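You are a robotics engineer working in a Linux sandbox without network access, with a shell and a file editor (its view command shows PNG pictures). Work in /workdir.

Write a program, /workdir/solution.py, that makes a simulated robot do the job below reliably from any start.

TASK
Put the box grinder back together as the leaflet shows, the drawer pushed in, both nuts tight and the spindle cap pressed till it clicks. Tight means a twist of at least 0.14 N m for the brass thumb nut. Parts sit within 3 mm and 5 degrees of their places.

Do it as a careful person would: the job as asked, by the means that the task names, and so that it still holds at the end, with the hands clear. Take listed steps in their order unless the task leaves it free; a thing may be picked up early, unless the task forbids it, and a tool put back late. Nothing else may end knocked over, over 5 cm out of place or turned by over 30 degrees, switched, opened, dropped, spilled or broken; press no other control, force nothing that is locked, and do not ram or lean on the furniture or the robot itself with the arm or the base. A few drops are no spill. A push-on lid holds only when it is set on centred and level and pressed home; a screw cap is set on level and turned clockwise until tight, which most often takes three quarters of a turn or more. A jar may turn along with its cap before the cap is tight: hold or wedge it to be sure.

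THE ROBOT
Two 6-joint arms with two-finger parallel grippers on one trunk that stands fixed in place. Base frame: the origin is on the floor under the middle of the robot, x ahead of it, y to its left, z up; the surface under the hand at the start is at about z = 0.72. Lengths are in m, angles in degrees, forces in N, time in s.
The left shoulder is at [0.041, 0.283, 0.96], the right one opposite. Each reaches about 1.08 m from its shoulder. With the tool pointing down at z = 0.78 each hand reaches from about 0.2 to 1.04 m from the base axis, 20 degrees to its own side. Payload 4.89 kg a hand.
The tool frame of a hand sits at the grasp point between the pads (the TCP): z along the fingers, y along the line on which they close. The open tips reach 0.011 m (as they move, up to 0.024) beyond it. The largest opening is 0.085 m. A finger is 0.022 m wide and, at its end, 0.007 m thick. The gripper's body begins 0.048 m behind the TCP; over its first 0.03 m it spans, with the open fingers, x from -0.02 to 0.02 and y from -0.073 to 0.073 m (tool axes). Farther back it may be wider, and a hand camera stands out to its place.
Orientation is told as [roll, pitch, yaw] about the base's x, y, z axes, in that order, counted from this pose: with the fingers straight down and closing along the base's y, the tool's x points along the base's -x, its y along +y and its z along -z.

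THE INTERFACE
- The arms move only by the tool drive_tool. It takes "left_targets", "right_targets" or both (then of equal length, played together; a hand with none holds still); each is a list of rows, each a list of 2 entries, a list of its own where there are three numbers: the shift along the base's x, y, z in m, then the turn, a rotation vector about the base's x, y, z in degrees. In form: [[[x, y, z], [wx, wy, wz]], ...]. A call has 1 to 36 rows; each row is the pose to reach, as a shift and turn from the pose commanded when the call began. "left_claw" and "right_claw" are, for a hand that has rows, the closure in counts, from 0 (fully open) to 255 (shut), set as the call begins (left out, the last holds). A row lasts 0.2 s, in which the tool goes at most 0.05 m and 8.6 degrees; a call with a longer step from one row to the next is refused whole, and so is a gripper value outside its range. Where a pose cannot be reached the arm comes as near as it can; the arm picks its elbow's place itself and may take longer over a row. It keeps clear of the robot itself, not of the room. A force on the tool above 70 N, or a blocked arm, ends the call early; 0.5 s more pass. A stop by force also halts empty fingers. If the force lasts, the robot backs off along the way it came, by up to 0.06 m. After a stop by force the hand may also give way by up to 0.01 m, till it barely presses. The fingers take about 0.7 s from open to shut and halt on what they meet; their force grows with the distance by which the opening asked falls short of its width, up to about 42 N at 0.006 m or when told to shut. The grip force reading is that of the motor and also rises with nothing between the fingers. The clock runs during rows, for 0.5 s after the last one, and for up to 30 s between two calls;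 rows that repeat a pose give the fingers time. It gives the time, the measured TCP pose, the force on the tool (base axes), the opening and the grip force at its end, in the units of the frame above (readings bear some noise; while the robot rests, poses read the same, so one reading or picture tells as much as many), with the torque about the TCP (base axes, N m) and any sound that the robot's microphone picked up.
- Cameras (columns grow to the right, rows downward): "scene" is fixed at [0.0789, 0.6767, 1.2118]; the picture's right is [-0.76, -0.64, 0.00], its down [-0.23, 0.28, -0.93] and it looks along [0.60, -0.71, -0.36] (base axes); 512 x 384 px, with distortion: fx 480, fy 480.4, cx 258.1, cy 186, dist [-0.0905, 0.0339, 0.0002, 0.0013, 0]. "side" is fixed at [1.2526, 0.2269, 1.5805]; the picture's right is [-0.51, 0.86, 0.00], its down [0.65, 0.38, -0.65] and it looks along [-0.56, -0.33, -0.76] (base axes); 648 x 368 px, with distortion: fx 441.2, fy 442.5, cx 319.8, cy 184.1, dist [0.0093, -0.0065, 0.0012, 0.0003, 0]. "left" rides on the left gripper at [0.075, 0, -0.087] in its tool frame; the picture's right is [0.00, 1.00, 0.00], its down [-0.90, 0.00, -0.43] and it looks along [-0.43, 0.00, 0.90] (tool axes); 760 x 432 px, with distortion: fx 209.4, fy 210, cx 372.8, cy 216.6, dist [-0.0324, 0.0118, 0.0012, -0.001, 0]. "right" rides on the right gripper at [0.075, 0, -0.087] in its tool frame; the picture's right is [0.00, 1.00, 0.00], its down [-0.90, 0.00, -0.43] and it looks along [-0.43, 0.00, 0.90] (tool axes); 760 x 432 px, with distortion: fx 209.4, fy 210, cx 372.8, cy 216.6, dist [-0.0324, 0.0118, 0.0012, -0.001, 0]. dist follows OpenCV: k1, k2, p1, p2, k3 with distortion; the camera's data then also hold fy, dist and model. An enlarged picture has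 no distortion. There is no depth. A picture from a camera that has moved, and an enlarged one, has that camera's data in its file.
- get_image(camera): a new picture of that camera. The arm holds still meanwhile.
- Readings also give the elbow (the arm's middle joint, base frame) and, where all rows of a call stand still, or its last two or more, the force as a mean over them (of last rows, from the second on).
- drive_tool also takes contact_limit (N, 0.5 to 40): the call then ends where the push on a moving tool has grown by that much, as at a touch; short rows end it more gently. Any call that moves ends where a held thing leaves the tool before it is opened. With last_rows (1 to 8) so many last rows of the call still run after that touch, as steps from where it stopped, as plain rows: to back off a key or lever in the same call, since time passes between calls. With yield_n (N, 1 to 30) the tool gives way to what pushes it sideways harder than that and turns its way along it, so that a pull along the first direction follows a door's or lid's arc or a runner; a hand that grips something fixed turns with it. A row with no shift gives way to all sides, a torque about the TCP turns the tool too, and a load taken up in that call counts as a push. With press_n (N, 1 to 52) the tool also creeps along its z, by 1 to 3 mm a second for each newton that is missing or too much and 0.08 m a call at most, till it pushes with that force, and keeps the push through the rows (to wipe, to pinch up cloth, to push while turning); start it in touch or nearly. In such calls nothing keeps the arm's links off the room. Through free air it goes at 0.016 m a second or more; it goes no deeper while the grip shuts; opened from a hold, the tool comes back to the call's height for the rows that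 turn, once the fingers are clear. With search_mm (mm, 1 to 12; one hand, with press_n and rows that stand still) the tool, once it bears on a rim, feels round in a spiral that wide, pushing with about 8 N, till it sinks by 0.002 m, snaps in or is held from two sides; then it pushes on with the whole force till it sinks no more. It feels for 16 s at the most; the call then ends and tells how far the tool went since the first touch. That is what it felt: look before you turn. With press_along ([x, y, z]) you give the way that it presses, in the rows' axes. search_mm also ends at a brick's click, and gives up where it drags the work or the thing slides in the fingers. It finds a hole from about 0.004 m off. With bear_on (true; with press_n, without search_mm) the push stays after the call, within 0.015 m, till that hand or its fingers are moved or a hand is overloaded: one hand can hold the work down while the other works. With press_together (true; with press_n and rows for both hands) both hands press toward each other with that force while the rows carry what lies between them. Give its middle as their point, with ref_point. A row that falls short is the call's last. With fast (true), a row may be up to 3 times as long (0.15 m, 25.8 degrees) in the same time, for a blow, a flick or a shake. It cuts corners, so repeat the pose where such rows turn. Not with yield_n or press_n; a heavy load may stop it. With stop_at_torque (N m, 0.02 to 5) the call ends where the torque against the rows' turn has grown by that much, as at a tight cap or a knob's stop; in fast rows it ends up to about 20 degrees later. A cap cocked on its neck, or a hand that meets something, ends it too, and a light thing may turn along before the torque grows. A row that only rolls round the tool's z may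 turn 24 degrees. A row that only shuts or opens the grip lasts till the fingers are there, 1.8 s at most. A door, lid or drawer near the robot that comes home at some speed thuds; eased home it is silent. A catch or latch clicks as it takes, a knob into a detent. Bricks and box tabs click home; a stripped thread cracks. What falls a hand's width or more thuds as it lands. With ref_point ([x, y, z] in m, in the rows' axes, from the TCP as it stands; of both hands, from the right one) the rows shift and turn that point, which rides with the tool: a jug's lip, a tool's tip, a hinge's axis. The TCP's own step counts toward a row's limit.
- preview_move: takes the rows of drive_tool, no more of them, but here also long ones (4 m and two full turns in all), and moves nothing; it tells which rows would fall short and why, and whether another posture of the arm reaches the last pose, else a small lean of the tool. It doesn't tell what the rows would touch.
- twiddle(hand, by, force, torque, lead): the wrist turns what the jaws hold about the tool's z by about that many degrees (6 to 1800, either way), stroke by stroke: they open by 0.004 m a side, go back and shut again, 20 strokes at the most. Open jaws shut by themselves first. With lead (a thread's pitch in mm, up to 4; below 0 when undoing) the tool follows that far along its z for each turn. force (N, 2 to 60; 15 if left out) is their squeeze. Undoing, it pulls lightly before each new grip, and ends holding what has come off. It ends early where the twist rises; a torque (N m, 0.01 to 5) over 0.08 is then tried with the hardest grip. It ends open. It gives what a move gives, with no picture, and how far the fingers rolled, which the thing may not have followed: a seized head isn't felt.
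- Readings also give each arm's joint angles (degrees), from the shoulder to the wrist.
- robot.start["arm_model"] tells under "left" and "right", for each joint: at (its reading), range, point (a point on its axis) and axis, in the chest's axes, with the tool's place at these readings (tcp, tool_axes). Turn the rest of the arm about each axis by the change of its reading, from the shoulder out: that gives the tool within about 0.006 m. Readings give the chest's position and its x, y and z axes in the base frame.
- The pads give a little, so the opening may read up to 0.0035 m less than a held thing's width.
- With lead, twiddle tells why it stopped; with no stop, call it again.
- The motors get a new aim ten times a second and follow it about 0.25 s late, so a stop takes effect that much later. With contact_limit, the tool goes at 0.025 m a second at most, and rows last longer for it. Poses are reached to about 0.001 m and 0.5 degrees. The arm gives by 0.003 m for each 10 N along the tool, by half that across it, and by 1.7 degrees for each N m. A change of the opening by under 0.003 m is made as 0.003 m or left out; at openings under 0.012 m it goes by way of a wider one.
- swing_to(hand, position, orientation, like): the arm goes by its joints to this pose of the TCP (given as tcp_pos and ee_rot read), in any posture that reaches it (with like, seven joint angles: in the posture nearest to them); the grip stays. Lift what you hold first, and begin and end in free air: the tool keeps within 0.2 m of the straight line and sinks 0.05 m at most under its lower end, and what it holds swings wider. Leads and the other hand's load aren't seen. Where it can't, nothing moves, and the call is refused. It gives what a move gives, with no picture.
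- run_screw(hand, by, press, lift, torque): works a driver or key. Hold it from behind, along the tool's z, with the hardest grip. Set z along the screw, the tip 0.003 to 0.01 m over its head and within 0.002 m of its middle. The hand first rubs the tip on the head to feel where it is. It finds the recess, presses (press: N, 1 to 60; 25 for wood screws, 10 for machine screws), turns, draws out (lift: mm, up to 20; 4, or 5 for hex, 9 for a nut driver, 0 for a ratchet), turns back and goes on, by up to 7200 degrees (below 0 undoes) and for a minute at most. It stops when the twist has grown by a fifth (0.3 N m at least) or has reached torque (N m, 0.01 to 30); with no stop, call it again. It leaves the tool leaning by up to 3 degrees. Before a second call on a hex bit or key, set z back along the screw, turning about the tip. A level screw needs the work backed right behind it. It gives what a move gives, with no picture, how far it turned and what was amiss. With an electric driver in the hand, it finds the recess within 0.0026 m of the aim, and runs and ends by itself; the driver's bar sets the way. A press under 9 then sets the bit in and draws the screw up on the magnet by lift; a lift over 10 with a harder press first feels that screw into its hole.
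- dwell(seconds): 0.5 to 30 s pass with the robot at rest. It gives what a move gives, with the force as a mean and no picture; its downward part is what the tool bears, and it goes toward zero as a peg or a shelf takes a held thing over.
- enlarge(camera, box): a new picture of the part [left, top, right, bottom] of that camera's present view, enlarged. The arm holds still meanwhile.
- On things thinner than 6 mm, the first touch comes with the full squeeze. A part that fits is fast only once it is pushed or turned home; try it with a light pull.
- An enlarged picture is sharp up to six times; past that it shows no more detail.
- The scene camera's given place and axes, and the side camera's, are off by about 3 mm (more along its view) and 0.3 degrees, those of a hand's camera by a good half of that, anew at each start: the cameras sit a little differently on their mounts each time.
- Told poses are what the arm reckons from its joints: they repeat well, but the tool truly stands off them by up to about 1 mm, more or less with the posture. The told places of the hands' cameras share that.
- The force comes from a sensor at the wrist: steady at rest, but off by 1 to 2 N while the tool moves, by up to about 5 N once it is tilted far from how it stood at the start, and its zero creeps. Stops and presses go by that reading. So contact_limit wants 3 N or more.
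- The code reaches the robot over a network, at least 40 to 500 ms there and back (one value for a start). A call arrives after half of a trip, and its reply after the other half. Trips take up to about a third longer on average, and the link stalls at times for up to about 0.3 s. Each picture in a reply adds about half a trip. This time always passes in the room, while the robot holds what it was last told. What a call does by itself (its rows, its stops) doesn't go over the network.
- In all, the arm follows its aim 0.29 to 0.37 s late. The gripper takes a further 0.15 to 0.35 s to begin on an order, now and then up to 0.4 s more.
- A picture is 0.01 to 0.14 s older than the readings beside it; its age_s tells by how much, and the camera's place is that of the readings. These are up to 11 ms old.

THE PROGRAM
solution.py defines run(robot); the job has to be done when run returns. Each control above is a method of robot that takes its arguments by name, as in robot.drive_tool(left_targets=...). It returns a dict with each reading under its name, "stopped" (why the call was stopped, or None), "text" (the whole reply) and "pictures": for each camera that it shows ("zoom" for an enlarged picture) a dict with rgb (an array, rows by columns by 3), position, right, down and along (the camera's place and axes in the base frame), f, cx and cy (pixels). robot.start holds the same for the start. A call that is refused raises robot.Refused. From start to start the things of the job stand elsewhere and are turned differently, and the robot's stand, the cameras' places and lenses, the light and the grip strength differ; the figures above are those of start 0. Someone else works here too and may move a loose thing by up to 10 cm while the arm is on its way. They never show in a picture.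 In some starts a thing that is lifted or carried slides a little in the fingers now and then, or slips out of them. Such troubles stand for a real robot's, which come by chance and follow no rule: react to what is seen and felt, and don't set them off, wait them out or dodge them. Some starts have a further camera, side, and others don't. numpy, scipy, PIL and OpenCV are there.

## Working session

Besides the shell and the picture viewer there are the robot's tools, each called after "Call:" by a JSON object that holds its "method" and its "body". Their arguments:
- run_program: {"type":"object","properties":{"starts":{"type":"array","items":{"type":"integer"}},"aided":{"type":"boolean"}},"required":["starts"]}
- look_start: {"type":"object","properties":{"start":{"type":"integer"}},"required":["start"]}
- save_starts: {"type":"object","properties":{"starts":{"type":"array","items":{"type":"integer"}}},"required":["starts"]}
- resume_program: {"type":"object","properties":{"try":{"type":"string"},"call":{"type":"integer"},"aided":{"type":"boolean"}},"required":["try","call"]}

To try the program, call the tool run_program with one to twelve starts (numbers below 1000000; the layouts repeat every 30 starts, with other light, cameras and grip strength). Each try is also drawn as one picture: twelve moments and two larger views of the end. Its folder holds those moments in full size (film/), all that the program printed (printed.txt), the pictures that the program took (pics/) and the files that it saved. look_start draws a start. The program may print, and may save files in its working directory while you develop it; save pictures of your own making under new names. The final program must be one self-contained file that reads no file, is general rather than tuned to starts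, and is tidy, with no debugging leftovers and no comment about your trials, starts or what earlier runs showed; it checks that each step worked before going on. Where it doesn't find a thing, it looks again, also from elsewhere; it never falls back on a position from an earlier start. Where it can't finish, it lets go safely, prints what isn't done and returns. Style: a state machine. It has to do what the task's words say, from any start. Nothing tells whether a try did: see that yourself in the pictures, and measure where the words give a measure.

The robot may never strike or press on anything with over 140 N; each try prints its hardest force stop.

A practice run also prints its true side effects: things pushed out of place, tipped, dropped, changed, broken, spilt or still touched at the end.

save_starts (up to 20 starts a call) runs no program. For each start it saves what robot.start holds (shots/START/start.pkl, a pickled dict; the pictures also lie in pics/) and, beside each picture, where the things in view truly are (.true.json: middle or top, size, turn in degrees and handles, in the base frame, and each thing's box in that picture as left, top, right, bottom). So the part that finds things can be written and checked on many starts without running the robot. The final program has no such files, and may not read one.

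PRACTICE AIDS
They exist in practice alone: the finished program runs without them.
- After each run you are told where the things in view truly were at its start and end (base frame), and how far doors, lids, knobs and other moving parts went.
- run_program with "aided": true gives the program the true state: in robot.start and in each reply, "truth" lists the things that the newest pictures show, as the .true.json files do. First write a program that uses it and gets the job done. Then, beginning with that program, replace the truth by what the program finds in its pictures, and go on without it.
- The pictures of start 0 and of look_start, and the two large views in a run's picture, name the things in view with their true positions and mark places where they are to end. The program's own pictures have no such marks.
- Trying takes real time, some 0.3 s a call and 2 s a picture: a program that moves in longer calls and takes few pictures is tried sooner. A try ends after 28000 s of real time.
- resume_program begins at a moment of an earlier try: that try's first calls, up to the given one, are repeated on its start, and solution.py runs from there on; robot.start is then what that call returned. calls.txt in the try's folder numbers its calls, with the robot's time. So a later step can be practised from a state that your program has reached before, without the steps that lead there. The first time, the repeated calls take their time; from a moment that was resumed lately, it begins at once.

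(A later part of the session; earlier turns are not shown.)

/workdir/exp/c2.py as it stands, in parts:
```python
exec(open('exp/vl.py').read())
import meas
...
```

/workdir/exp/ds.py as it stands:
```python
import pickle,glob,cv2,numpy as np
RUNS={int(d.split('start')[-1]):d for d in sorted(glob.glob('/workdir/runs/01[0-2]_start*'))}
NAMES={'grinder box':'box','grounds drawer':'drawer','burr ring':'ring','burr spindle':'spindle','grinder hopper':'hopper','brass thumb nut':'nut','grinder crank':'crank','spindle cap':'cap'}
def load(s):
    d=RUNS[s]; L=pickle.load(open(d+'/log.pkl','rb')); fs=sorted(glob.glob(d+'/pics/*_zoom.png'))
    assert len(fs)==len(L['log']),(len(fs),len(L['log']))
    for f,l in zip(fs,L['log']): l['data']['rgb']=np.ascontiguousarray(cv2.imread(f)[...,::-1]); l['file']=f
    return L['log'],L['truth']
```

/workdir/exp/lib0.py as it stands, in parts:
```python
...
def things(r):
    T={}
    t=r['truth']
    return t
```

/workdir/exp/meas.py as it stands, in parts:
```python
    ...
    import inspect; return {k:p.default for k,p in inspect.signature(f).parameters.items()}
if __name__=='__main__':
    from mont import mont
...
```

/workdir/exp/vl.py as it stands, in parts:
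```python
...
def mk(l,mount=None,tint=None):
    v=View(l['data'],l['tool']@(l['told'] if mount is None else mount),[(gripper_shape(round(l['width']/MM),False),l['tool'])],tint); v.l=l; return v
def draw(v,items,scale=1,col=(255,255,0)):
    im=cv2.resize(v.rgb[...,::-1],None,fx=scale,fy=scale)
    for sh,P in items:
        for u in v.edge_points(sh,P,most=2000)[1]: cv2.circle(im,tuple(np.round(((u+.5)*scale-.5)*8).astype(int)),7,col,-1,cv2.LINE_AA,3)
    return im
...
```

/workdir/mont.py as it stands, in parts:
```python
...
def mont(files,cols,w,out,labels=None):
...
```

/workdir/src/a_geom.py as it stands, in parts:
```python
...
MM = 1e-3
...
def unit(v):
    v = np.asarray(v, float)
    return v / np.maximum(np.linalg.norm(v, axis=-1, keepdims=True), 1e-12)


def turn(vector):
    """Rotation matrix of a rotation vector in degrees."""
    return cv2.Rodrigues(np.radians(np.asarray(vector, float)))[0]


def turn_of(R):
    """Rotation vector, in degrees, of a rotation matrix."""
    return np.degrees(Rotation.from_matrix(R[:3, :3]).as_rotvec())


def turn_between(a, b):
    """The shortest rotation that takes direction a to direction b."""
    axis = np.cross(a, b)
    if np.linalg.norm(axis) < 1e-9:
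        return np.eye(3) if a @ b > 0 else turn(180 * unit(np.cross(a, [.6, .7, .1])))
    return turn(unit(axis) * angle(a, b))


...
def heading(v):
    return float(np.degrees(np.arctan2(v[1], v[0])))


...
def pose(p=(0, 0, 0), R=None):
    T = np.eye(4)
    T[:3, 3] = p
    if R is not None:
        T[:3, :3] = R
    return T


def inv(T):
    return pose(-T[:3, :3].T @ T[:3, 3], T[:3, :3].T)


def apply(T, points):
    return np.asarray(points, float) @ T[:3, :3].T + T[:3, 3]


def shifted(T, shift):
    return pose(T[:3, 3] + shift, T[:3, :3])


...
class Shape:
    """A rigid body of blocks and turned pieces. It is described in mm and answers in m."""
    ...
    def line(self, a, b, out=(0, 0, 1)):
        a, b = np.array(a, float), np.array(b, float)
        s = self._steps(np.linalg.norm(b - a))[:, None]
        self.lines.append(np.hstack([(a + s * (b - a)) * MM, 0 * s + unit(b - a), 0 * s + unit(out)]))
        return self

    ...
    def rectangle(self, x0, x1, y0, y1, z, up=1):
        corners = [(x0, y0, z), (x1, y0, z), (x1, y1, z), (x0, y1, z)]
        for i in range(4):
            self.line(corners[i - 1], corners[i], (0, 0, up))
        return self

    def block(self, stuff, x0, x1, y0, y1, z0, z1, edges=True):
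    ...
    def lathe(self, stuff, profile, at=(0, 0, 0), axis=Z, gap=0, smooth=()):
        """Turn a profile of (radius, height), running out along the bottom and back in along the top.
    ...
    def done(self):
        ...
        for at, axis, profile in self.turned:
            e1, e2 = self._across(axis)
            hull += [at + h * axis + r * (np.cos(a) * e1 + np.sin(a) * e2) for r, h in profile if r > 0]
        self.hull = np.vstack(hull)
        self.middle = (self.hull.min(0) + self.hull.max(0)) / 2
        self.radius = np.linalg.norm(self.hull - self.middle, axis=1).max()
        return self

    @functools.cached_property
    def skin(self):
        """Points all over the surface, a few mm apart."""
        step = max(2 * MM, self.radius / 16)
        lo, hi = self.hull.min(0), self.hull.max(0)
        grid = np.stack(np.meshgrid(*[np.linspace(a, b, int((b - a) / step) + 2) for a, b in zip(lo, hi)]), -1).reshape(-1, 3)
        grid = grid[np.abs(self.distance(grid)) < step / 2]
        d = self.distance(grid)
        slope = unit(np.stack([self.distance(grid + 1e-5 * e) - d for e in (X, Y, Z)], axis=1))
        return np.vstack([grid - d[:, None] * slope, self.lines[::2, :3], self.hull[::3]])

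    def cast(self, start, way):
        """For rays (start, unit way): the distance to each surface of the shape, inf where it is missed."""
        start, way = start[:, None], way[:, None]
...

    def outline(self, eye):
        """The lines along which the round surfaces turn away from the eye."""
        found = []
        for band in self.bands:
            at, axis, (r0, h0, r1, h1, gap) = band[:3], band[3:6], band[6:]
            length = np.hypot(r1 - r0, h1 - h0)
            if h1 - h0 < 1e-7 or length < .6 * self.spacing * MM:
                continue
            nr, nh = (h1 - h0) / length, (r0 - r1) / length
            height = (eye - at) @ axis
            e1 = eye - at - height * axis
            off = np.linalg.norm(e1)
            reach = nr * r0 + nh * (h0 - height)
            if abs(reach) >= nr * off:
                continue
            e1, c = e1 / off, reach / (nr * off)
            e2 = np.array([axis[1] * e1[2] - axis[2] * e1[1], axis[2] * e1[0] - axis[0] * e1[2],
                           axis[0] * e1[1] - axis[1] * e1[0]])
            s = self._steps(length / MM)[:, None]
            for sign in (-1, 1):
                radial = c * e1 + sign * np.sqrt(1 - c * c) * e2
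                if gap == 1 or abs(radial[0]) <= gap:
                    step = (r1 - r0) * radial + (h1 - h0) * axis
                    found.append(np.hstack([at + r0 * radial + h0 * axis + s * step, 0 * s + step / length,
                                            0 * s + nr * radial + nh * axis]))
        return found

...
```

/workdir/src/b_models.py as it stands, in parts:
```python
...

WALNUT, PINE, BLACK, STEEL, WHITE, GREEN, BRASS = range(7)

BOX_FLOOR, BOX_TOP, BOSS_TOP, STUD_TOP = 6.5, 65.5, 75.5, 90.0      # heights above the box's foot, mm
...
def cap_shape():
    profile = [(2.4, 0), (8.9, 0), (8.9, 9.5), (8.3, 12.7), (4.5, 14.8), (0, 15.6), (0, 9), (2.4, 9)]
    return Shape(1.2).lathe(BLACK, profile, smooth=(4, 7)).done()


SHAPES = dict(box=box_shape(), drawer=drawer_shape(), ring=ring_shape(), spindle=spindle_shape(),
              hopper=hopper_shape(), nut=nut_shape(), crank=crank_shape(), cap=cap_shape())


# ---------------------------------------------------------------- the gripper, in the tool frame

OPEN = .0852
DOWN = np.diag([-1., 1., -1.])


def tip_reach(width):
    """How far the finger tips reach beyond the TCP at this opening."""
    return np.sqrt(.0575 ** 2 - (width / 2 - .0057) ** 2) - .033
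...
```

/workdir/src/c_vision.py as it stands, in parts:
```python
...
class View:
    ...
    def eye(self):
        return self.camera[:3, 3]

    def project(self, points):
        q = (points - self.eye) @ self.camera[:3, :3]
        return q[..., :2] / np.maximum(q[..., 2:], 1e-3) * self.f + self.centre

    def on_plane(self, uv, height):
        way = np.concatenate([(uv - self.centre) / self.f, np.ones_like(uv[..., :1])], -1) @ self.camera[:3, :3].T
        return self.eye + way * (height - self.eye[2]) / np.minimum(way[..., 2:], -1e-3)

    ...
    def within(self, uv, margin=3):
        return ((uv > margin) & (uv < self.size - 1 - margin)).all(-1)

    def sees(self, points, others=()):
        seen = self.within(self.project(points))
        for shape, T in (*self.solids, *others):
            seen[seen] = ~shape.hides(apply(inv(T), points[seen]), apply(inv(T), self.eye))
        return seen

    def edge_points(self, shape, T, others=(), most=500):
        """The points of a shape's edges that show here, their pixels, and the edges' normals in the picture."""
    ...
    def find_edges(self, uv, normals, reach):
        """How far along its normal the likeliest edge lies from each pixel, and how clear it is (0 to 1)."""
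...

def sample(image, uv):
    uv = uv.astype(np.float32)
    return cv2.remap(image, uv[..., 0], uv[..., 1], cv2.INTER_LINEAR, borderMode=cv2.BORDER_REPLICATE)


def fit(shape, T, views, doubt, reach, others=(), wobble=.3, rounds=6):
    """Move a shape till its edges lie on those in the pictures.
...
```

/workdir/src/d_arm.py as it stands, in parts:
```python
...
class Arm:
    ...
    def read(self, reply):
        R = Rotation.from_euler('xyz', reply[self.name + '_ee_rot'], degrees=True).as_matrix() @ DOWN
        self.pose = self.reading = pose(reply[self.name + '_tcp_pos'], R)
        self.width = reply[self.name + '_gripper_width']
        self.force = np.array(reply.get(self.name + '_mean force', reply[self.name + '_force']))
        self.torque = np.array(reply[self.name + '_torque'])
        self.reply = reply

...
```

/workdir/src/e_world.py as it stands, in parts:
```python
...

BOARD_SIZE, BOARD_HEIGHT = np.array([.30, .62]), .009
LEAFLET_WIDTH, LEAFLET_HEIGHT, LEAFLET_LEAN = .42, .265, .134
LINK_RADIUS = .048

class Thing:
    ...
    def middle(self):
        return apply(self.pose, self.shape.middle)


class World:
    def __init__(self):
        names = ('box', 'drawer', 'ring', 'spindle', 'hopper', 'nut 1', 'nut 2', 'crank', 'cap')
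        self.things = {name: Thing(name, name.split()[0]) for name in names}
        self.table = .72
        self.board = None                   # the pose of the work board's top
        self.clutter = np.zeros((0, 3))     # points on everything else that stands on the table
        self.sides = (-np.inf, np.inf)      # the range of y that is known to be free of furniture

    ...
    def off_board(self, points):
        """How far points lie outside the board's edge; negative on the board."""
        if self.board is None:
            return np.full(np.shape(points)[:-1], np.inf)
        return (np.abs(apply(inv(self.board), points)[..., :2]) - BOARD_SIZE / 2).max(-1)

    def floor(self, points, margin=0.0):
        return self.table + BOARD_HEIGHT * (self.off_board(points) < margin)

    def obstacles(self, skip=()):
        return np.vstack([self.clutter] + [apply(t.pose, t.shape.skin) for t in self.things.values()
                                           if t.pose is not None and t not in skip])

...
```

View /workdir/v/a.png

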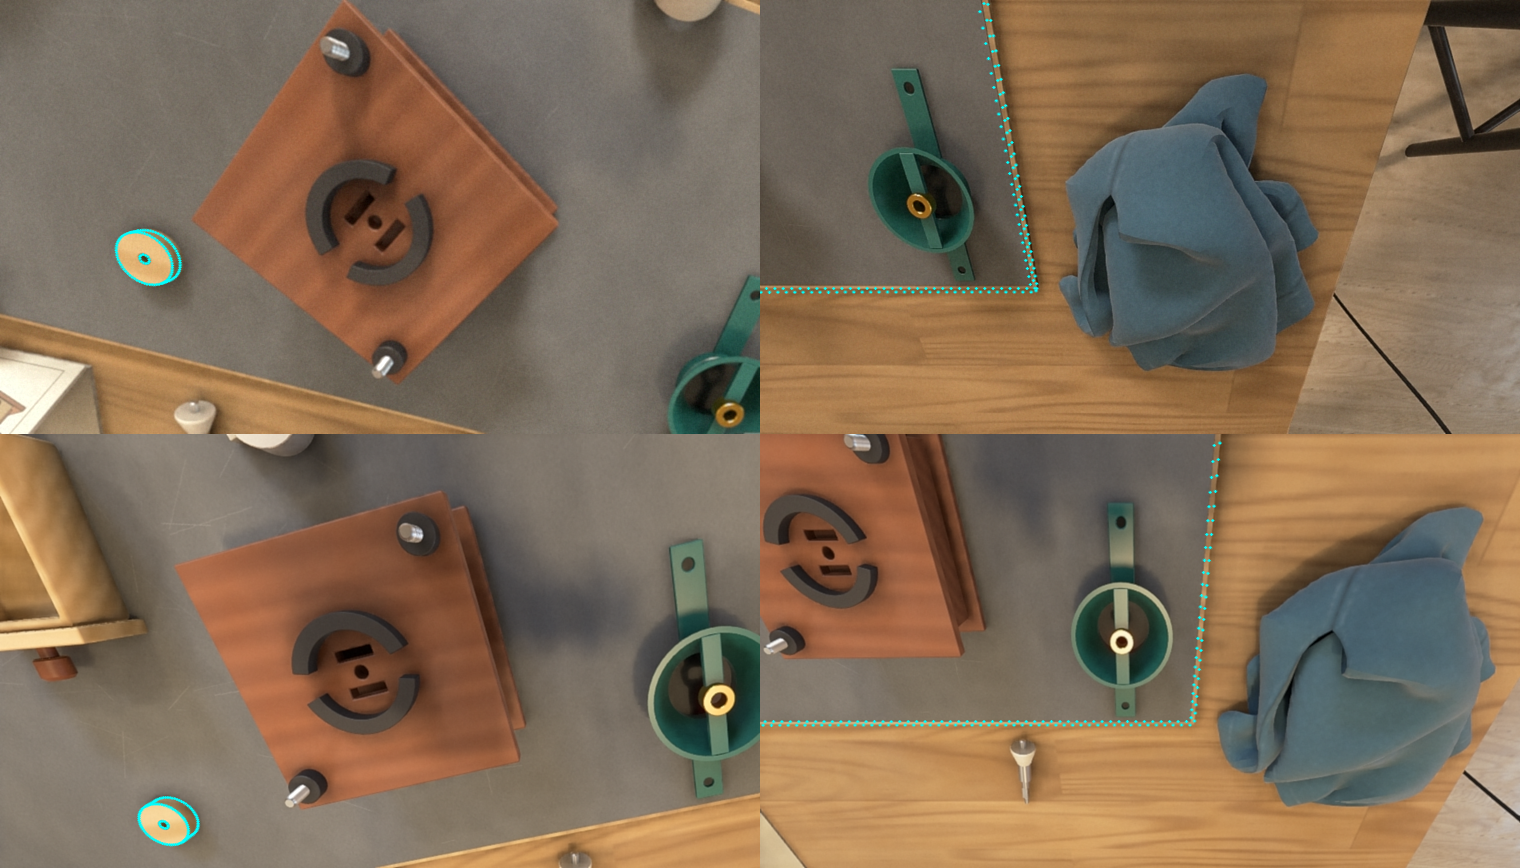

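```bash
cd /workdir && python3 - <<'E'
s=open('src/b_models.py').read()
s=s.replace("WALNUT, PINE, BLACK, STEEL, WHITE, GREEN, BRASS = range(7)\n","""WALNUT, PINE, BLACK, STEEL, WHITE, GREEN, BRASS, GREY, BLUE = range(9)

# mean and spread of each material's log(red / green), log(green / blue) and log(green), against the work board's
COLOURS = np.array([[.36, .24, -.15, .05, .06, .35], [.18, .30, .18, .05, .07, .40], [.01, -.01, -.70, .06, .06, .25],
                    [.03, .04, .15, .06, .07, .45], [.01, .03, .65, .05, .06, .25], [-.58, .06, -.3, .22, .09, .50],
                    [.27, .85, -.05, .10, .24, .70], [.00, .00, -.03, .05, .06, .25], [-.28, -.15, -.1, .09, .07, .40]],
                   np.float32)
""")
s=s.replace("""SHAPES = dict(""","""def stand_shape():
    return Shape(1.5).lathe(PINE, [(2.9, 0), (16, 0), (16, 10), (2.9, 10)]).done()


def board_shape():
    return Shape(6).block(GREY, -150, 150, -310, 310, -9, 0, edges=False).rectangle(-146.5, 146.5, -306.5, 306.5, 0).done()


def leaflet_shape():
    s = Shape(4).block(WHITE, 0, 70, -210, 210, 0, 297, edges=False).block(WHITE, 0, 170, -210, 210, 0, 160, edges=False)
    for a, b in itertools.pairwise([(0, -210, 297), (0, -210, 0), (0, 210, 0), (0, 210, 297)]):
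        s.line(a, b, -X)
    return s.done()


SHAPES = dict(stand=stand_shape(), board=board_shape(), leaflet=leaflet_shape(),
              """)
s=s.replace("""cap=cap_shape())
""","""cap=cap_shape())

# the ways in which a part can lie (turns from upright), and after how many degrees about z it looks the same
UPRIGHT, OVER, ON_SIDE = (0, 0, 0), (180, 0, 0), (0, 90, 0)
RESTS = dict(box=[(UPRIGHT, 180)], drawer=[(UPRIGHT, 360)], hopper=[(UPRIGHT, 180)], stand=[(UPRIGHT, 0)],
             ring=[(UPRIGHT, 180), (OVER, 180), ((90, 0, 0), 360)],
             spindle=[(UPRIGHT, 0), ((0, 97, 0), 360)],
             nut=[(UPRIGHT, 0), (OVER, 0), (ON_SIDE, 360), ((0, 45, 0), 360)],
             crank=[(UPRIGHT, 360), ((90, 0, 0), 360), ((-90, 0, 0), 360), ((179, 0, -20), 360)],
             cap=[(UPRIGHT, 0), (OVER, 0), (ON_SIDE, 360)])
""")
open('src/b_models.py','w').write(s)
print(s[-2600:-1400])
E
python3 --version; python3 -c "
from scipy.spatial.transform import Rotation as R; import numpy as np
print(np.degrees((R.from_euler('y',-13,degrees=True)*R.from_euler('x',180,degrees=True)).as_rotvec()))"
```

```text
rn Shape(6).block(GREY, -150, 150, -310, 310, -9, 0, edges=False).rectangle(-146.5, 146.5, -306.5, 306.5, 0).done()


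def leaflet_shape():
    s = Shape(4).block(WHITE, 0, 70, -210, 210, 0, 297, edges=False).block(WHITE, 0, 170, -210, 210, 0, 160, edges=False)
    for a, b in itertools.pairwise([(0, -210, 297), (0, -210, 0), (0, 210, 0), (0, 210, 297)]):
        s.line(a, b, -X)
    return s.done()


SHAPES = dict(stand=stand_shape(), board=board_shape(), leaflet=leaflet_shape(),
              box=box_shape(), drawer=drawer_shape(), ring=ring_shape(), spindle=spindle_shape(),
              hopper=hopper_shape(), nut=nut_shape(), crank=crank_shape(), cap=cap_shape())

# the ways in which a part can lie (turns from upright), and after how many degrees about z it looks the same
UPRIGHT, OVER, ON_SIDE = (0, 0, 0), (180, 0, 0), (0, 90, 0)
RESTS = dict(box=[(UPRIGHT, 180)], drawer=[(UPRIGHT, 360)], hopper=[(UPRIGHT, 180)], stand=[(UPRIGHT, 0)],
             ring=[(UPRIGHT, 180), (OVER, 180), ((90, 0, 0), 360)],
             spindle=[(UPRIGHT, 0), ((0, 97, 0), 360)],
             nut=[(UPRIGHT, 0), (OVER, 0), (ON_SIDE, 360), ((0, 45, 0), 360)],
             crank=[(UPRIGHT, 360), ((90, 0,
Python 3.13.15
[ 1.78842934e+02 -1.24770558e-15  2.03765785e+01]
```

```bash
cd /workdir && python3 - <<'E'
s=open('src/b_models.py').read()
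a=s.index('# the ways in which'); b=s.index('# ---------------------------------------------------------------- the gripper')
s=s[:a]+'''# the ways in which a part can lie: its direction that points up, and after how many degrees of turning it looks the same
RESTS = dict(box=[(Z, 180)], drawer=[(Z, 360)], hopper=[(Z, 180)], stand=[(Z, 0)],
             ring=[(Z, 180), (-Z, 180), (Y, 360)],
             spindle=[(Z, 0), (X - .13 * Z, 360)],
             nut=[(Z, 0), (-Z, 0), (X, 360), (X + Z, 360)],
             crank=[(Z, 360), (Y, 360), (-Y, 360), (.23 * X - Z, 360)],
             cap=[(Z, 0), (-Z, 0), (X, 360)])


'''+s[b:]
open('src/b_models.py','w').write(s)

s=open('src/e_world.py').read()
s=s.replace("""BOARD_SIZE, BOARD_HEIGHT = np.array([.30, .62]), .009
LEAFLET_WIDTH, LEAFLET_HEIGHT, LEAFLET_LEAN = .42, .265, .134
""","""BOARD_SIZE, BOARD_HEIGHT = np.array([.30, .62]), .009
""")
s=s.replace("""        names = ('box', 'drawer', 'ring', 'spindle', 'hopper', 'nut 1', 'nut 2', 'crank', 'cap')
""","""        names = ('leaflet', 'box', 'hopper', 'drawer', 'ring', 'spindle', 'stand', 'nut 1', 'nut 2', 'cap', 'crank')
""")
s=s.replace("""    def obstacles(self, skip=()):""","""    def settle(self, shape, T, shifts=np.zeros((1, 3))):
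        \"\"\"The shifts, with the heights at which the shape then rests on the table or board.\"\"\"
        points = apply(T, shape.hull)
        points = points[points[:, 2] < points[:, 2].min() + 1.2 * BOARD_HEIGHT] + shifts[:, None]
        return shifts + (self.floor(points) - points[..., 2]).max(1)[:, None] * Z

    def solids(self, skip=()):
        return [(t.shape, t.pose) for t in self.things.values() if t.pose is not None and t not in skip]

    def obstacles(self, skip=()):""")
s=s.replace("""        return np.vstack([self.clutter] + [apply(t.pose, t.shape.skin) for t in self.things.values()
                                           if t.pose is not None and t not in skip])""","""        return np.vstack([self.clutter] + [apply(T, shape.skin) for shape, T in self.solids(skip)])""")
open('src/e_world.py','w').write(s)

s=open('src/c_vision.py').read()
s=s.replace('''

def sample(image, uv):''','''
    def uncovered(self, others):
        """1 where the picture shows neither the gripper nor these solids."""
        mask = np.ones(self.size[::-1], np.float32)
        pieces = [(np.array(list(itertools.product(*block.T))), T) for shape, T in self.solids for block in shape.blocks]
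        for corners, T in pieces + [(shape.hull, T) for shape, T in others]:
            corners = apply(T, corners)
            corners = corners[(corners - self.eye) @ self.camera[:3, 2] > .005]
            if len(corners):
                cv2.fillConvexPoly(mask, cv2.convexHull(self.project(corners).astype(np.int32)), 0)
        return cv2.erode(mask, np.ones((7, 7)))

    def likeness(self, logs):
        """How much each of these pixel values looks like each material (0 to 1)."""
        colour = (chroma(logs) - self.tint)[..., None, :]
        return np.exp(-.5 * (((colour - COLOURS[:, :3]) / COLOURS[:, 3:]) ** 2).sum(-1))


def chroma(logs):
    return np.stack([logs[..., 0] - logs[..., 1], logs[..., 1] - logs[..., 2], logs[..., 1]], -1)


def tint_of(views):
    """The colour that the work board has in these pictures, judged by the wooden table."""
    colour = np.vstack([chroma(view.log[::5, ::5]).reshape(-1, 3) for view in views])
    wood = np.array([.24, .38, 0])
    for spread in (.15, .08, .05):
        wood = np.median(colour[np.linalg.norm(colour[:, :2] - wood[:2], axis=1) < spread], 0)
    return (wood - [.19, .30, .28]).astype(np.float32)


def edge_maps(logs):
    """For eight directions of an edge's normal, how clearly such an edge shows at or next to each pixel."""
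    gx, gy = (cv2.Sobel(logs, cv2.CV_32F, *d, scale=.25) for d in ((1, 0), (0, 1)))
    slopes = [np.linalg.norm(gx * np.cos(a) + gy * np.sin(a), axis=2) for a in np.arange(8, dtype=np.float32) * np.pi / 8]
    maps = [np.clip((slopes[k] - slopes[k - 4] - .02) / .15, 0, 1) * (slopes[k] > 2 * slopes[k - 4]) for k in range(8)]
    return np.stack([.5 * cv2.GaussianBlur(cv2.dilate(m, np.ones((3, 3))), (0, 0), 1) + .5 * cv2.blur(m, (2, 2)) for m in maps], -1)


def sample(image, uv):''')
open('src/c_vision.py','w').write(s)
E
cat > src/f_find.py <<'E'


# ---------------------------------------------------------------- finding things

CELL = .004
SEED_STUFF = dict(box=[WALNUT], hopper=[GREEN], drawer=[PINE, WALNUT], ring=[WHITE], spindle=[WHITE, STEEL],
                  stand=[PINE], nut=[BRASS], cap=[BLACK], crank=[PINE, STEEL])


class Finder:
    """Finds things in pictures, by their colours and their edges."""

    def __init__(self, world):
        self.world = world

    def evidence(self, view, uv, logs):
        """For each material, how much more these pixels look like it than like the bare table or board."""
        likeness = view.likeness(logs)
        on_board = self.world.off_board(view.on_plane(uv, self.world.table + BOARD_HEIGHT)) < -.003
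        return likeness - np.where(on_board, likeness[..., GREY], likeness[..., PINE])[..., None]

    @staticmethod
    def cells(lo, hi, height):
        x, y = np.meshgrid(np.arange(lo[0], hi[0], CELL), np.arange(lo[1], hi[1], CELL), indexing='ij')
        return np.stack([x, y, 0 * x + height], -1)

    @staticmethod
    def mosaic(views, cells, measure, others=()):
        """A measure of the pictures, averaged over those that show each cell."""
        total = count = 0
        for view in views:
            uv = view.project(cells)
            seen = view.within(uv) * sample(view.uncovered(others), uv)
            total, count = total + seen * measure(view, uv), count + seen
        return (total / np.maximum(count, 1)).astype(np.float32)

    # ------------------------------------------------------------ the surroundings

    def sheet(self, views, cells, stuff, size, open_behind):
        """The pose of the rectangle that best covers a material."""
        found = self.mosaic(views, cells, lambda view, uv: (view.likeness(sample(view.log, uv))[..., stuff] > .15) - .4)
        n = int(np.hypot(*size) / 2 / CELL) + 10
        kernel_cells = np.mgrid[-n:n + 1, -n:n + 1, :1][..., 0].transpose(1, 2, 0) * CELL
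        best = []
        for yaw in range(-45, 46, 2):
            q = (kernel_cells @ turn(yaw * Z))[..., :2]
            out = (np.abs(q) - np.array(size) / 2).max(-1)
            kernel = 1. * (out < 0) * (out > -.04) - 1. * (out > 0) * (out < .03) * (q[..., 0] < (size[0] / 2 if open_behind else 1))
            match = cv2.filter2D(found, -1, (kernel / np.abs(kernel).sum()).astype(np.float32), borderType=cv2.BORDER_CONSTANT)
            best.append((match.max(), yaw, cells.reshape(-1, 3)[match.argmax()]))
        match, yaw, place = max(best, key=lambda entry: entry[0])
        return pose(place, turn(yaw * Z)) if match > .12 else None

    def surroundings(self, views):
        """Find the board, the leaflet and the cloth; tells whether the board was seen."""
        world, level = self.world, (10, 10, 3, .01, .01, 2)
        cells = self.cells((.3, -.8), (1.25, .8), world.table + BOARD_HEIGHT)
        board = self.sheet(views, cells, GREY, BOARD_SIZE, False)
        if board is None:
            return False
        world.board = fit(SHAPES['board'], board, views, level, 10, wobble=1)
        world.table = world.board[2, 3] - BOARD_HEIGHT
        cells[..., 2] = world.table
        strip = self.sheet(views, cells, WHITE, (.05, .42), True)
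        if strip is not None:
            leaflet = strip @ pose(-.025 * X, turn(26.8 * Y))
            world['leaflet'].pose = fit(SHAPES['leaflet'], leaflet, views, (10, 20, .1, .01, .01, 2), 20, wobble=1)
        cloth = []
        for height in np.arange(.01, .115, .02):
            layer = cells[::3, ::3] + height * Z
            blue = self.mosaic(views, layer, lambda view, uv: view.likeness(sample(view.log, uv))[..., BLUE] > .1)
            cloth.append(layer[cv2.morphologyEx(blue, cv2.MORPH_OPEN, np.ones((3, 3))) > .7])
        cloth = np.vstack(cloth)
        world.clutter = cloth[(world.off_board(cloth) > 0) & (world.off_board(cloth) < .3)]
        return True

    # ------------------------------------------------------------ the parts

    def seeds(self, thing, views, around, spread, most):
        """Places where something of the thing's size and colours shows."""
        world, shape = self.world, thing.shape
        height = world.table + BOARD_HEIGHT / 2 + dict(spindle=.012, box=.05).get(thing.kind, shape.middle[2])
        cells = self.cells(around[:2] - spread, around[:2] + spread, height)

        def measure(view, uv):
            blur = max(.5, CELL / 3 / view.pixel(around))
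            logs = cv2.GaussianBlur(view.log, (0, 0), blur)
            colour = self.evidence(view, uv, sample(logs, uv))[..., SEED_STUFF[thing.kind]].max(-1)
            edges = np.clip(np.linalg.norm(view.log - cv2.GaussianBlur(view.log, (0, 0), 1.5 * blur), axis=2) / .08 - .3, 0, 1)
            edges = sample(cv2.GaussianBlur(edges, (0, 0), blur), uv)
            edges *= np.abs(world.off_board(view.on_plane(uv, world.table + BOARD_HEIGHT)) + .001) > .008
            return np.maximum(colour, 0) + edges * (.8 if thing.kind in ('drawer', 'crank') else .2)

        found = self.mosaic(views, cells, measure, world.solids([thing])) * (world.off_board(cells) < .22)
        size = dict(spindle=.008, crank=.018).get(thing.kind, .42 * shape.radius) / CELL
        found = cv2.GaussianBlur(found, (0, 0), size) - .7 * cv2.GaussianBlur(found, (0, 0), 2.5 * size)
        peaks = np.argwhere((found == cv2.dilate(found, np.ones((int(4 * size) | 1,) * 2))) & (found > max(.02, .3 * found.max())))
        return [cells[i, j] for i, j in sorted(peaks, key=lambda ij: -found[tuple(ij)])[:most]]

    def guesses(self, thing, views, spot, spread, rests):
        """The poses near a spot that roughly match the pictures best, a few for each way of lying."""
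        world, shape, others = self.world, thing.shape, self.world.solids([thing])
        pixel = np.clip(shape.radius / 24, .7 * MM, 2.2 * MM)
        n = int(spread / 2 / pixel) + 1
        shifts = np.mgrid[-n:n + 1, -n:n + 1, :1].reshape(3, -1).T * 2 * pixel
        shifts = shifts[np.linalg.norm(shifts, axis=1) <= 2 * n * pixel]
        tables = []
        for view in views:
            half = int((spread + 1.3 * shape.radius) / pixel * 1.3)
            zoom = pixel / view.pixel(spot)
            uv = view.project(spot) + np.mgrid[-half:half + 1, -half:half + 1].T * zoom
            logs = sample(cv2.GaussianBlur(view.log, (0, 0), .4 * zoom), uv)
            inside = view.within(uv, 2 * zoom)[..., None]
            tables.append((view, uv[0, 0], zoom, (edge_maps(logs) - .3) * inside, self.evidence(view, uv, logs) * inside))
        leans = [np.eye(3)]
        if abs(world.off_board(spot)) < .6 * shape.radius + .005 and thing.kind in ('ring', 'nut', 'cap', 'drawer'):
            outward = unit([world.off_board(spot + MM * e) - world.off_board(spot) for e in (X, Y, Z)])
            leans += [turn(a * np.cross(Z, outward)) for a in ((9,) if thing.kind == 'drawer' else (12, 24))]
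        best = []
        for up, period in rests:
            found = []
            yaws = np.linspace(0, period, 1 + int(np.radians(period) * shape.radius / 4.5 / pixel), endpoint=False)
            for lean, yaw in itertools.product(leans if up[2] ** 2 == 1 else leans[:1], yaws):
                R = lean @ turn(yaw * Z) @ turn_between(unit(up), Z)
                T = pose(spot - R @ shape.middle, R)
                T = shifted(T, world.settle(shape, T)[0])
                moves, score = world.settle(shape, T, shifts), 0
                for view, corner, zoom, edges, evidence in tables:
                    points, _, normals = view.edge_points(shape, T, others, 220)
                    bins = np.round(np.arctan2(normals[:, 1], normals[:, 0]) * 8 / np.pi).astype(int) % 8
                    face, stuff = shape.face(apply(inv(T), view.eye))
                    for table, at, layer, weight in ((edges, points, bins, 1 / 80), (evidence, apply(T, face), stuff, .5 / shape.bulk)):
                        u, v = np.clip((view.project(at + moves[:, None]) - corner) / zoom + .5, 0, len(table) - 1).astype(int).transpose(2, 0, 1)
                        score = score + weight * table[v, u, layer].sum(1)
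                found.append((score.max(), shifted(T, moves[score.argmax()])))
            found.sort(key=lambda entry: -entry[0])
            kept = []
            for score, T in found:
                if len(kept) < 2 and all(np.linalg.norm(turn_of(T[:3, :3] @ K[:3, :3].T)) > 20 - 9 * (period == 0) for _, K in kept):
                    kept.append((score, T))
            best += kept
        best.sort(key=lambda entry: -entry[0])
        return [T for score, T in best if score > .4 * best[0][0]]

    def merit(self, shape, T, views, others):
        """How well a pose matches the pictures: in all, and as the shares of its edges and its colours that are seen."""
        total, edges, colours = 0.0, [], []
        for view in views:
            _, uv, normals = view.edge_points(shape, T, others)
            face, stuff = shape.face(apply(inv(T), view.eye), 30)
            seen = view.sees(apply(T, face), others)
            if len(uv) < 6 or not seen.any():
                continue
            slack = max(1.2, .7 * MM / view.pixel(apply(T, shape.middle)))
            gap, clear = view.find_edges(uv, normals, 2.5 * slack)
            edges.append(np.sqrt(clear) * np.exp(-.5 * (gap / slack) ** 2))
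            uv = view.project(apply(T, face[seen]))[None]
            colours.append(self.evidence(view, uv, sample(view.log, uv))[0, np.arange(seen.sum()), stuff[seen]])
            total += (edges[-1] - .3).sum() / (.4 * min(500, len(shape.lines) + 40)) + .5 * colours[-1].sum() / shape.bulk * (16 / 30) ** 2
        if not edges:
            return -1.0, 0.0, 0.0
        return total / len(edges), np.hstack(edges).mean(), np.hstack(colours).mean()

    def search(self, thing, views, spot, spread):
        """The best pose for a thing near a spot, with its merit."""
        shape, others = thing.shape, self.world.solids([thing])
        ring = spot + .7 * shape.radius * np.array([X, Y, -X, -Y, 0 * Z])
        shown = [(view.sees(ring, others).mean() ** 2 / view.pixel(spot) * unit(view.eye - spot)[2], view) for view in views]
        views = [view for worth, view in sorted(shown, key=lambda entry: -entry[0])[:3] if worth > 0]
        found = [((-1.0, 0.0, 0.0), None)]
        for T in self.guesses(thing, views, spot, spread, RESTS[thing.kind]) if views else ():
            T = fit(shape, T, views, (4, 4, 3, 6, 6, 8), max(3, shape.radius / MM / 9), others, wobble=.7)
            found.append((self.merit(shape, T, views, others), T))
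        found.sort(key=lambda entry: -entry[0][0])
        self.found = found
        return found[0]

    def find(self, thing, views, around, spread, most=4):
        """Look for a thing within some distance of a place."""
        found = [self.search(thing, views, seed, .6 * thing.shape.radius * (1.3 if thing.kind == 'crank' else 1) + .004)
                 for seed in self.seeds(thing, views, around, spread, most)]
        found.sort(key=lambda entry: -entry[0][0])
        self.ranks = found
        return found[0] if found else ((-1.0, 0.0, 0.0), None)
E
python3 - <<'E'
s=open('/workdir/src/a_geom.py').read()
s=s.replace('''    def outline(self, eye):''','''    @functools.cached_property
    def bulk(self):
        """How many points face() gives, on average."""
        return np.mean([len(self.face(self.middle + unit(way) * .3, 32)[0]) for way in (Z, X + Z, Y + Z)]) / 4

    def outline(self, eye):''')
open('/workdir/src/a_geom.py','w').write(s)
E
cat > exp/s1.py <<'E'
exec(open('exp/vl.py').read())
def survey(s,verbose=True):
    log,tr=load(s); sv=[mk(l) for l in log if l['tag']=='survey']
    tint={h:tint_of([v for v in sv if v.l['hand']==h]) for h in('left','right')}
    for v in sv: v.tint=tint[v.l['hand']]
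    W=World(); F=Finder(W); t0=time.time(); F.surroundings(sv)
    out=f"{s} board {W.board[:3,3].round(4)*1000} {heading(W.board[:3,0]):.1f} leaf {(W['leaflet'].pose[:3,3]-W.board[:3,3])*1000} {heading(W['leaflet'].pose[:3,0]):.1f} cloth {len(W.clutter)} {time.time()-t0:.1f}s\n"
    for t in list(W.things.values())[1:]:
        t0=time.time(); m,T=F.find(t,sv,W.board[:3,3],.56); t.pose=T
        c=[x for x in tr if NAMES.get(x['name'])==t.kind]; e=min([np.linalg.norm(t.middle-x['centre']) for x in c] or [0])*1000 if T is not None else -1
        out+=f" {t.name}:{m[0]:.2f}/{m[1]:.2f}/{m[2]:.2f}"+(f"({F.ranks[1][0][0]:.2f})" if len(F.ranks)>1 else '')+(f" ERR{e:.0f}" if e>6 or e<0 else '')+f" {time.time()-t0:.0f}s"
    print(out,flush=True)
    pickle.dump(dict(board=W.board,table=W.table,clutter=W.clutter,poses={n:t.pose for n,t in W.things.items()},tint=tint),open(f'v/w{s}.pkl','wb'))
    return W,sv
if __name__=='__main__':
    for s in map(int,sys.argv[1:]): W,sv=survey(s)
    mont([draw(v,W.solids()+[(SHAPES['board'],W.board)]) for v in sv],3,640,'v/a.png')
E
python3 exp/s1.py 36
```

```text
36 board [764.7 -67.7 729.1] 0.2 leaf [ 183.9  -390.84   -9.  ] 2.5 cloth 1162 1.2s
 box:0.72/0.73/0.66 2s hopper:0.84/0.88/0.52 1s drawer:0.72/0.70/0.25(0.02) 4s ring:1.03/0.91/0.25(0.10) 4s spindle:1.10/0.69/0.48(0.53) 2s stand:0.85/0.72/0.38(0.50) 1s nut 1:0.84/0.79/0.64(0.78) 2s nut 2:0.78/0.71/0.61 1s cap:0.77/0.76/0.14(0.50) 2s crank:0.97/0.74/0.48(0.25) 8s
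```

```bash
cd /workdir && export OMP_NUM_THREADS=1 OPENBLAS_NUM_THREADS=1; (python3 exp/s1.py 30 32 34 35 42 > v/o1.txt 2>&1 &  python3 exp/s1.py 45 49 50 53 54 55 > v/o2.txt 2>&1; wait); sed 's/ [0-9]*s / /g' v/o1.txt v/o2.txt
```

```text
30 board [713.3  29.9 728.7] 0.1 leaf [ 184.63 -381.72   -9.  ] 0.1 cloth 1272 1.3s
 box:0.68/0.75/0.63 hopper:0.87/0.82/0.53 drawer:0.49/0.60/0.26(0.09) ring:1.10/0.94/0.31(-1.00) spindle:0.86/0.62/0.44(0.31) stand:1.06/0.79/0.59 nut 1:0.92/0.89/0.41(0.83) nut 2:0.83/0.78/0.50 cap:0.90/0.81/0.15(0.33) crank:0.83/0.74/0.27(0.28) 7s
32 board [764.4 -70.4 730. ] -0.2 leaf [ 178.03 -390.31   -9.  ] 2.4 cloth 1013 1.3s
 box:0.52/0.53/0.65 hopper:0.68/0.77/0.46 drawer:0.72/0.73/0.38(-0.01) ring:0.50/0.54/0.40(0.37) spindle:0.56/0.50/0.24(0.41) ERR201 stand:0.82/0.73/0.33(0.13) nut 1:1.04/0.93/0.69(1.02) nut 2:1.02/0.88/0.64 cap:0.96/0.89/0.08(0.30) crank:0.27/0.46/0.00(0.21) ERR647 11s
34 board [812.9 -68.5 728.2] -0.2 leaf [ 182.98 -400.37   -9.  ] 3.1 cloth 684 1.3s
 box:0.71/0.75/0.58 hopper:0.74/0.75/0.44 drawer:0.69/0.69/0.22(0.05) ring:1.02/0.78/0.52(0.41) spindle:0.98/0.75/0.18(0.48) stand:0.97/0.80/0.31 nut 1:0.98/0.88/0.56(0.96) nut 2:0.96/0.82/0.52 cap:0.98/0.86/0.17(0.52) crank:0.38/0.60/-0.13(0.31) ERR401 8s
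35 board [805.7  81.4 728.8] 1.6 leaf [ 199.59 -388.47   -8.97] -0.6 cloth 1080 1.3s
 box:0.55/0.54/0.65 hopper:1.10/0.89/0.45 drawer:0.46/0.53/0.39(0.11) ring:0.77/0.94/-0.03(0.20) spindle:0.89/0.65/0.32(0.49) stand:0.45/0.60/0.12(0.16) nut 1:0.90/0.78/0.68(0.64) nut 2:0.64/0.64/0.47 cap:0.69/0.67/0.21(0.57) crank:0.64/0.73/0.46(0.31) 9s
42 board [760.9  83.2 730.4] -0.0 leaf [ 176.99 -386.96   -8.99] 1.8 cloth 1161 1.2s
 box:0.69/0.84/0.52 hopper:0.84/0.89/0.41 drawer:0.61/0.70/0.41(0.02) ring:0.71/0.77/0.21(0.11) spindle:0.94/0.70/0.29(0.45) stand:0.89/0.80/0.14(0.28) nut 1:0.79/0.82/0.49(0.70) nut 2:0.70/0.86/0.45 cap:0.86/0.82/0.20(0.31) crank:0.87/0.79/0.20(0.26) 8s
45 board [723.1  92.  728. ] 1.3 leaf [ 177.75 -400.55   -9.  ] 0.1 cloth 1314 1.3s
 box:0.74/0.68/0.53 hopper:0.78/0.80/0.46 drawer:0.74/0.77/0.40(0.04) ring:0.98/0.92/0.39(0.29) spindle:0.87/0.76/0.02(0.57) stand:0.91/0.80/0.28(0.15) nut 1:1.03/0.87/0.59(1.01) nut 2:1.01/0.90/0.66 cap:0.96/0.88/0.10(0.40) crank:0.97/0.85/0.41(0.33) 10s
49 board [765.3  32.6 731.5] -0.2 leaf [ 171.67 -382.93   -9.  ] -2.2 cloth 1202 1.2s
 box:0.62/0.64/0.61 hopper:0.77/0.84/0.53 drawer:0.56/0.67/0.34(0.07) ring:0.81/0.80/0.21(0.17) spindle:1.02/0.75/0.20(0.39) stand:0.73/0.67/0.24(0.28) nut 1:0.82/0.75/0.63(0.60) nut 2:0.60/0.80/0.42 cap:1.09/0.89/0.24(0.46) crank:0.80/0.66/0.40(0.30) 10s
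50 board [762.2 -70.5 730.1] -0.4 leaf [ 187.35 -385.68   -8.99] 0.4 cloth 1065 1.3s
 box:0.61/0.68/0.64 hopper:0.74/0.81/0.45 drawer:0.67/0.61/0.49(-0.04) ring:1.08/0.89/0.58(0.44) spindle:0.88/0.64/0.31(0.75) stand:0.65/0.65/0.21(0.09) nut 1:1.14/0.93/0.73(0.98) nut 2:0.98/0.84/0.73 cap:0.82/0.84/-0.09(0.36) crank:0.78/0.72/0.14(0.26) 8s
53 board [764.2 -68.4 729.6] -0.0 leaf [ 185.46 -381.54   -8.99] -0.0 cloth 1076 1.3s
 box:0.65/0.77/0.65 hopper:0.78/0.82/0.54 drawer:0.60/0.78/0.31(0.01) ring:0.64/0.76/0.26(0.28) spindle:0.63/0.65/0.13(0.43) stand:1.25/0.94/0.37(0.28) nut 1:1.11/0.82/0.55(0.74) nut 2:0.74/0.88/0.63 cap:1.02/0.91/0.22(0.38) crank:1.02/0.83/0.33(0.32) 8s
54 board [763.8  29.7 728.9] 0.0 leaf [ 187.84 -389.83   -9.  ] 0.1 cloth 1096 1.2s
 box:0.61/0.75/0.52 hopper:0.79/0.88/0.45 drawer:0.55/0.60/0.34(0.03) ring:1.10/0.92/0.32(0.32) spindle:0.84/0.70/0.09(0.62) stand:0.80/0.68/0.34(0.31) nut 1:1.06/0.89/0.76(0.94) nut 2:0.94/0.91/0.49 cap:0.74/0.83/0.24(0.46) crank:1.19/0.90/0.54(0.36) 8s
55 board [817.9 -69.7 729. ] -1.0 leaf [ 184.58 -380.97   -9.  ] 0.0 cloth 740 1.3s
 box:0.73/0.81/0.50 hopper:0.83/0.78/0.48 drawer:0.84/0.82/0.36(0.04) ring:0.80/0.82/0.44(0.42) spindle:0.62/0.49/0.44(0.41) ERR255 stand:1.27/0.94/0.54(0.30) nut 1:1.02/0.93/0.62(0.88) nut 2:0.88/0.90/0.65 cap:1.20/0.94/0.28(0.58) crank:0.91/0.87/0.34(0.33) 10s
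```

```bash
cd /workdir && cat > exp/s2.py <<'E'
exec(open('exp/vl.py').read())
ims=[]
for s in (32,34):
    log,tr=load(s); w=pickle.load(open(f'v/w{s}.pkl','rb')); sv=[mk(l,tint=w['tint'][l['hand']]) for l in log if l['tag']=='survey']
    for v in (sv[5],sv[7]):
        ims.append(draw(v,[(SHAPES[n.split()[0]],T) for n,T in w['poses'].items() if T is not None]))
        ims.append(cv2.cvtColor((v.likeness(v.log)[...,WHITE]**.3*255).astype(np.uint8),cv2.COLOR_GRAY2BGR))
mont(ims,4,480,'v/a.png')
E
python3 exp/s2.py
```

```text
(no output)
```

View /workdir/v/a.png

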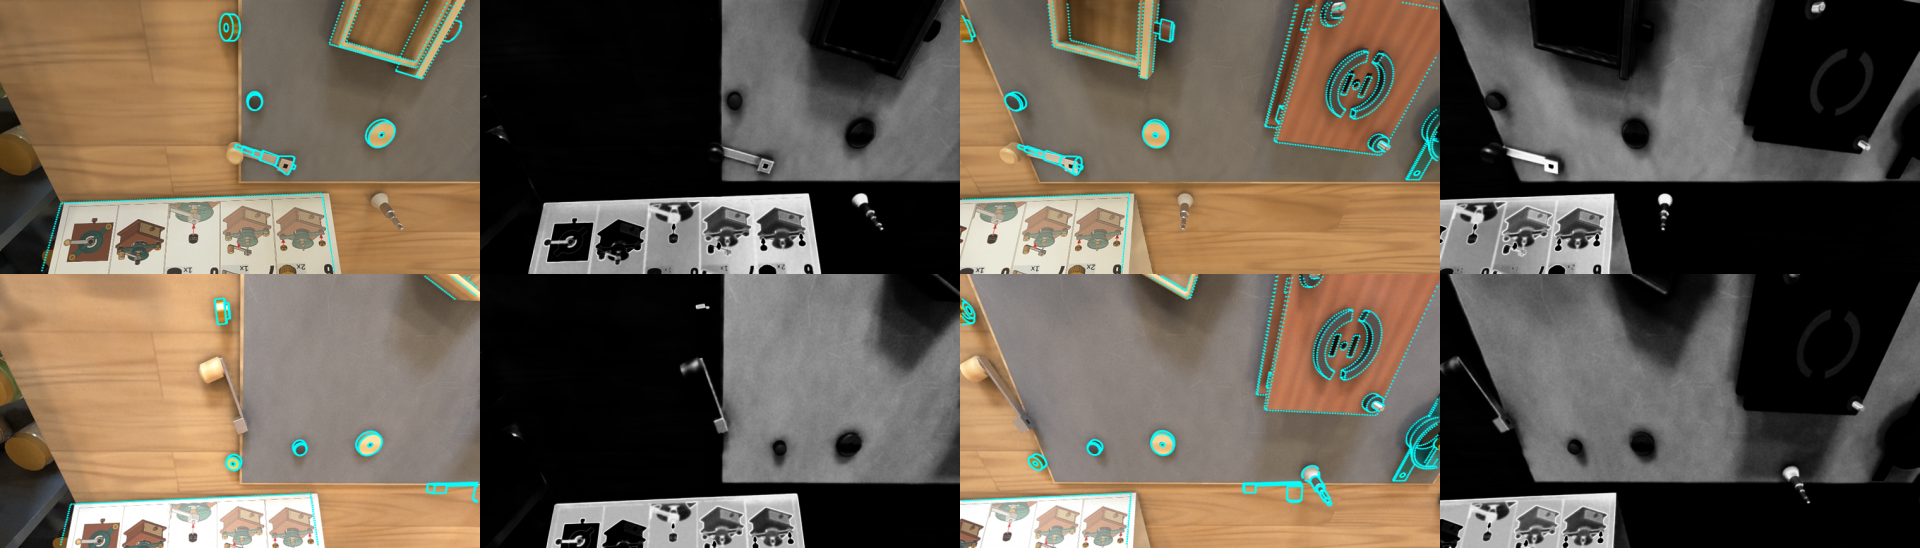

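```bash
cd /workdir && cat > exp/p1.py <<'E'
exec(open('exp/vl.py').read())
log,tr=load(53); f=[l for l in log if l['tag']=='fingers']
print([(l['hand'],l['width']) for l in f])
g=lambda l:(255*(l['data']['rgb'][...,::-1]/255.)**.6).astype(np.uint8)
mont([cv2.resize(g(f[0])[:,60:440],None,fx=2.4,fy=2.4,interpolation=cv2.INTER_CUBIC),cv2.resize(g(f[2])[60:350,:254],None,fx=3.59,fy=3.59,interpolation=cv2.INTER_CUBIC)],2,912,'v/a.png')
E
python3 exp/p1.py
```

```text
[('left', 0.0216), ('right', 0.0221), ('left', 0.0848), ('right', 0.0848)]
```

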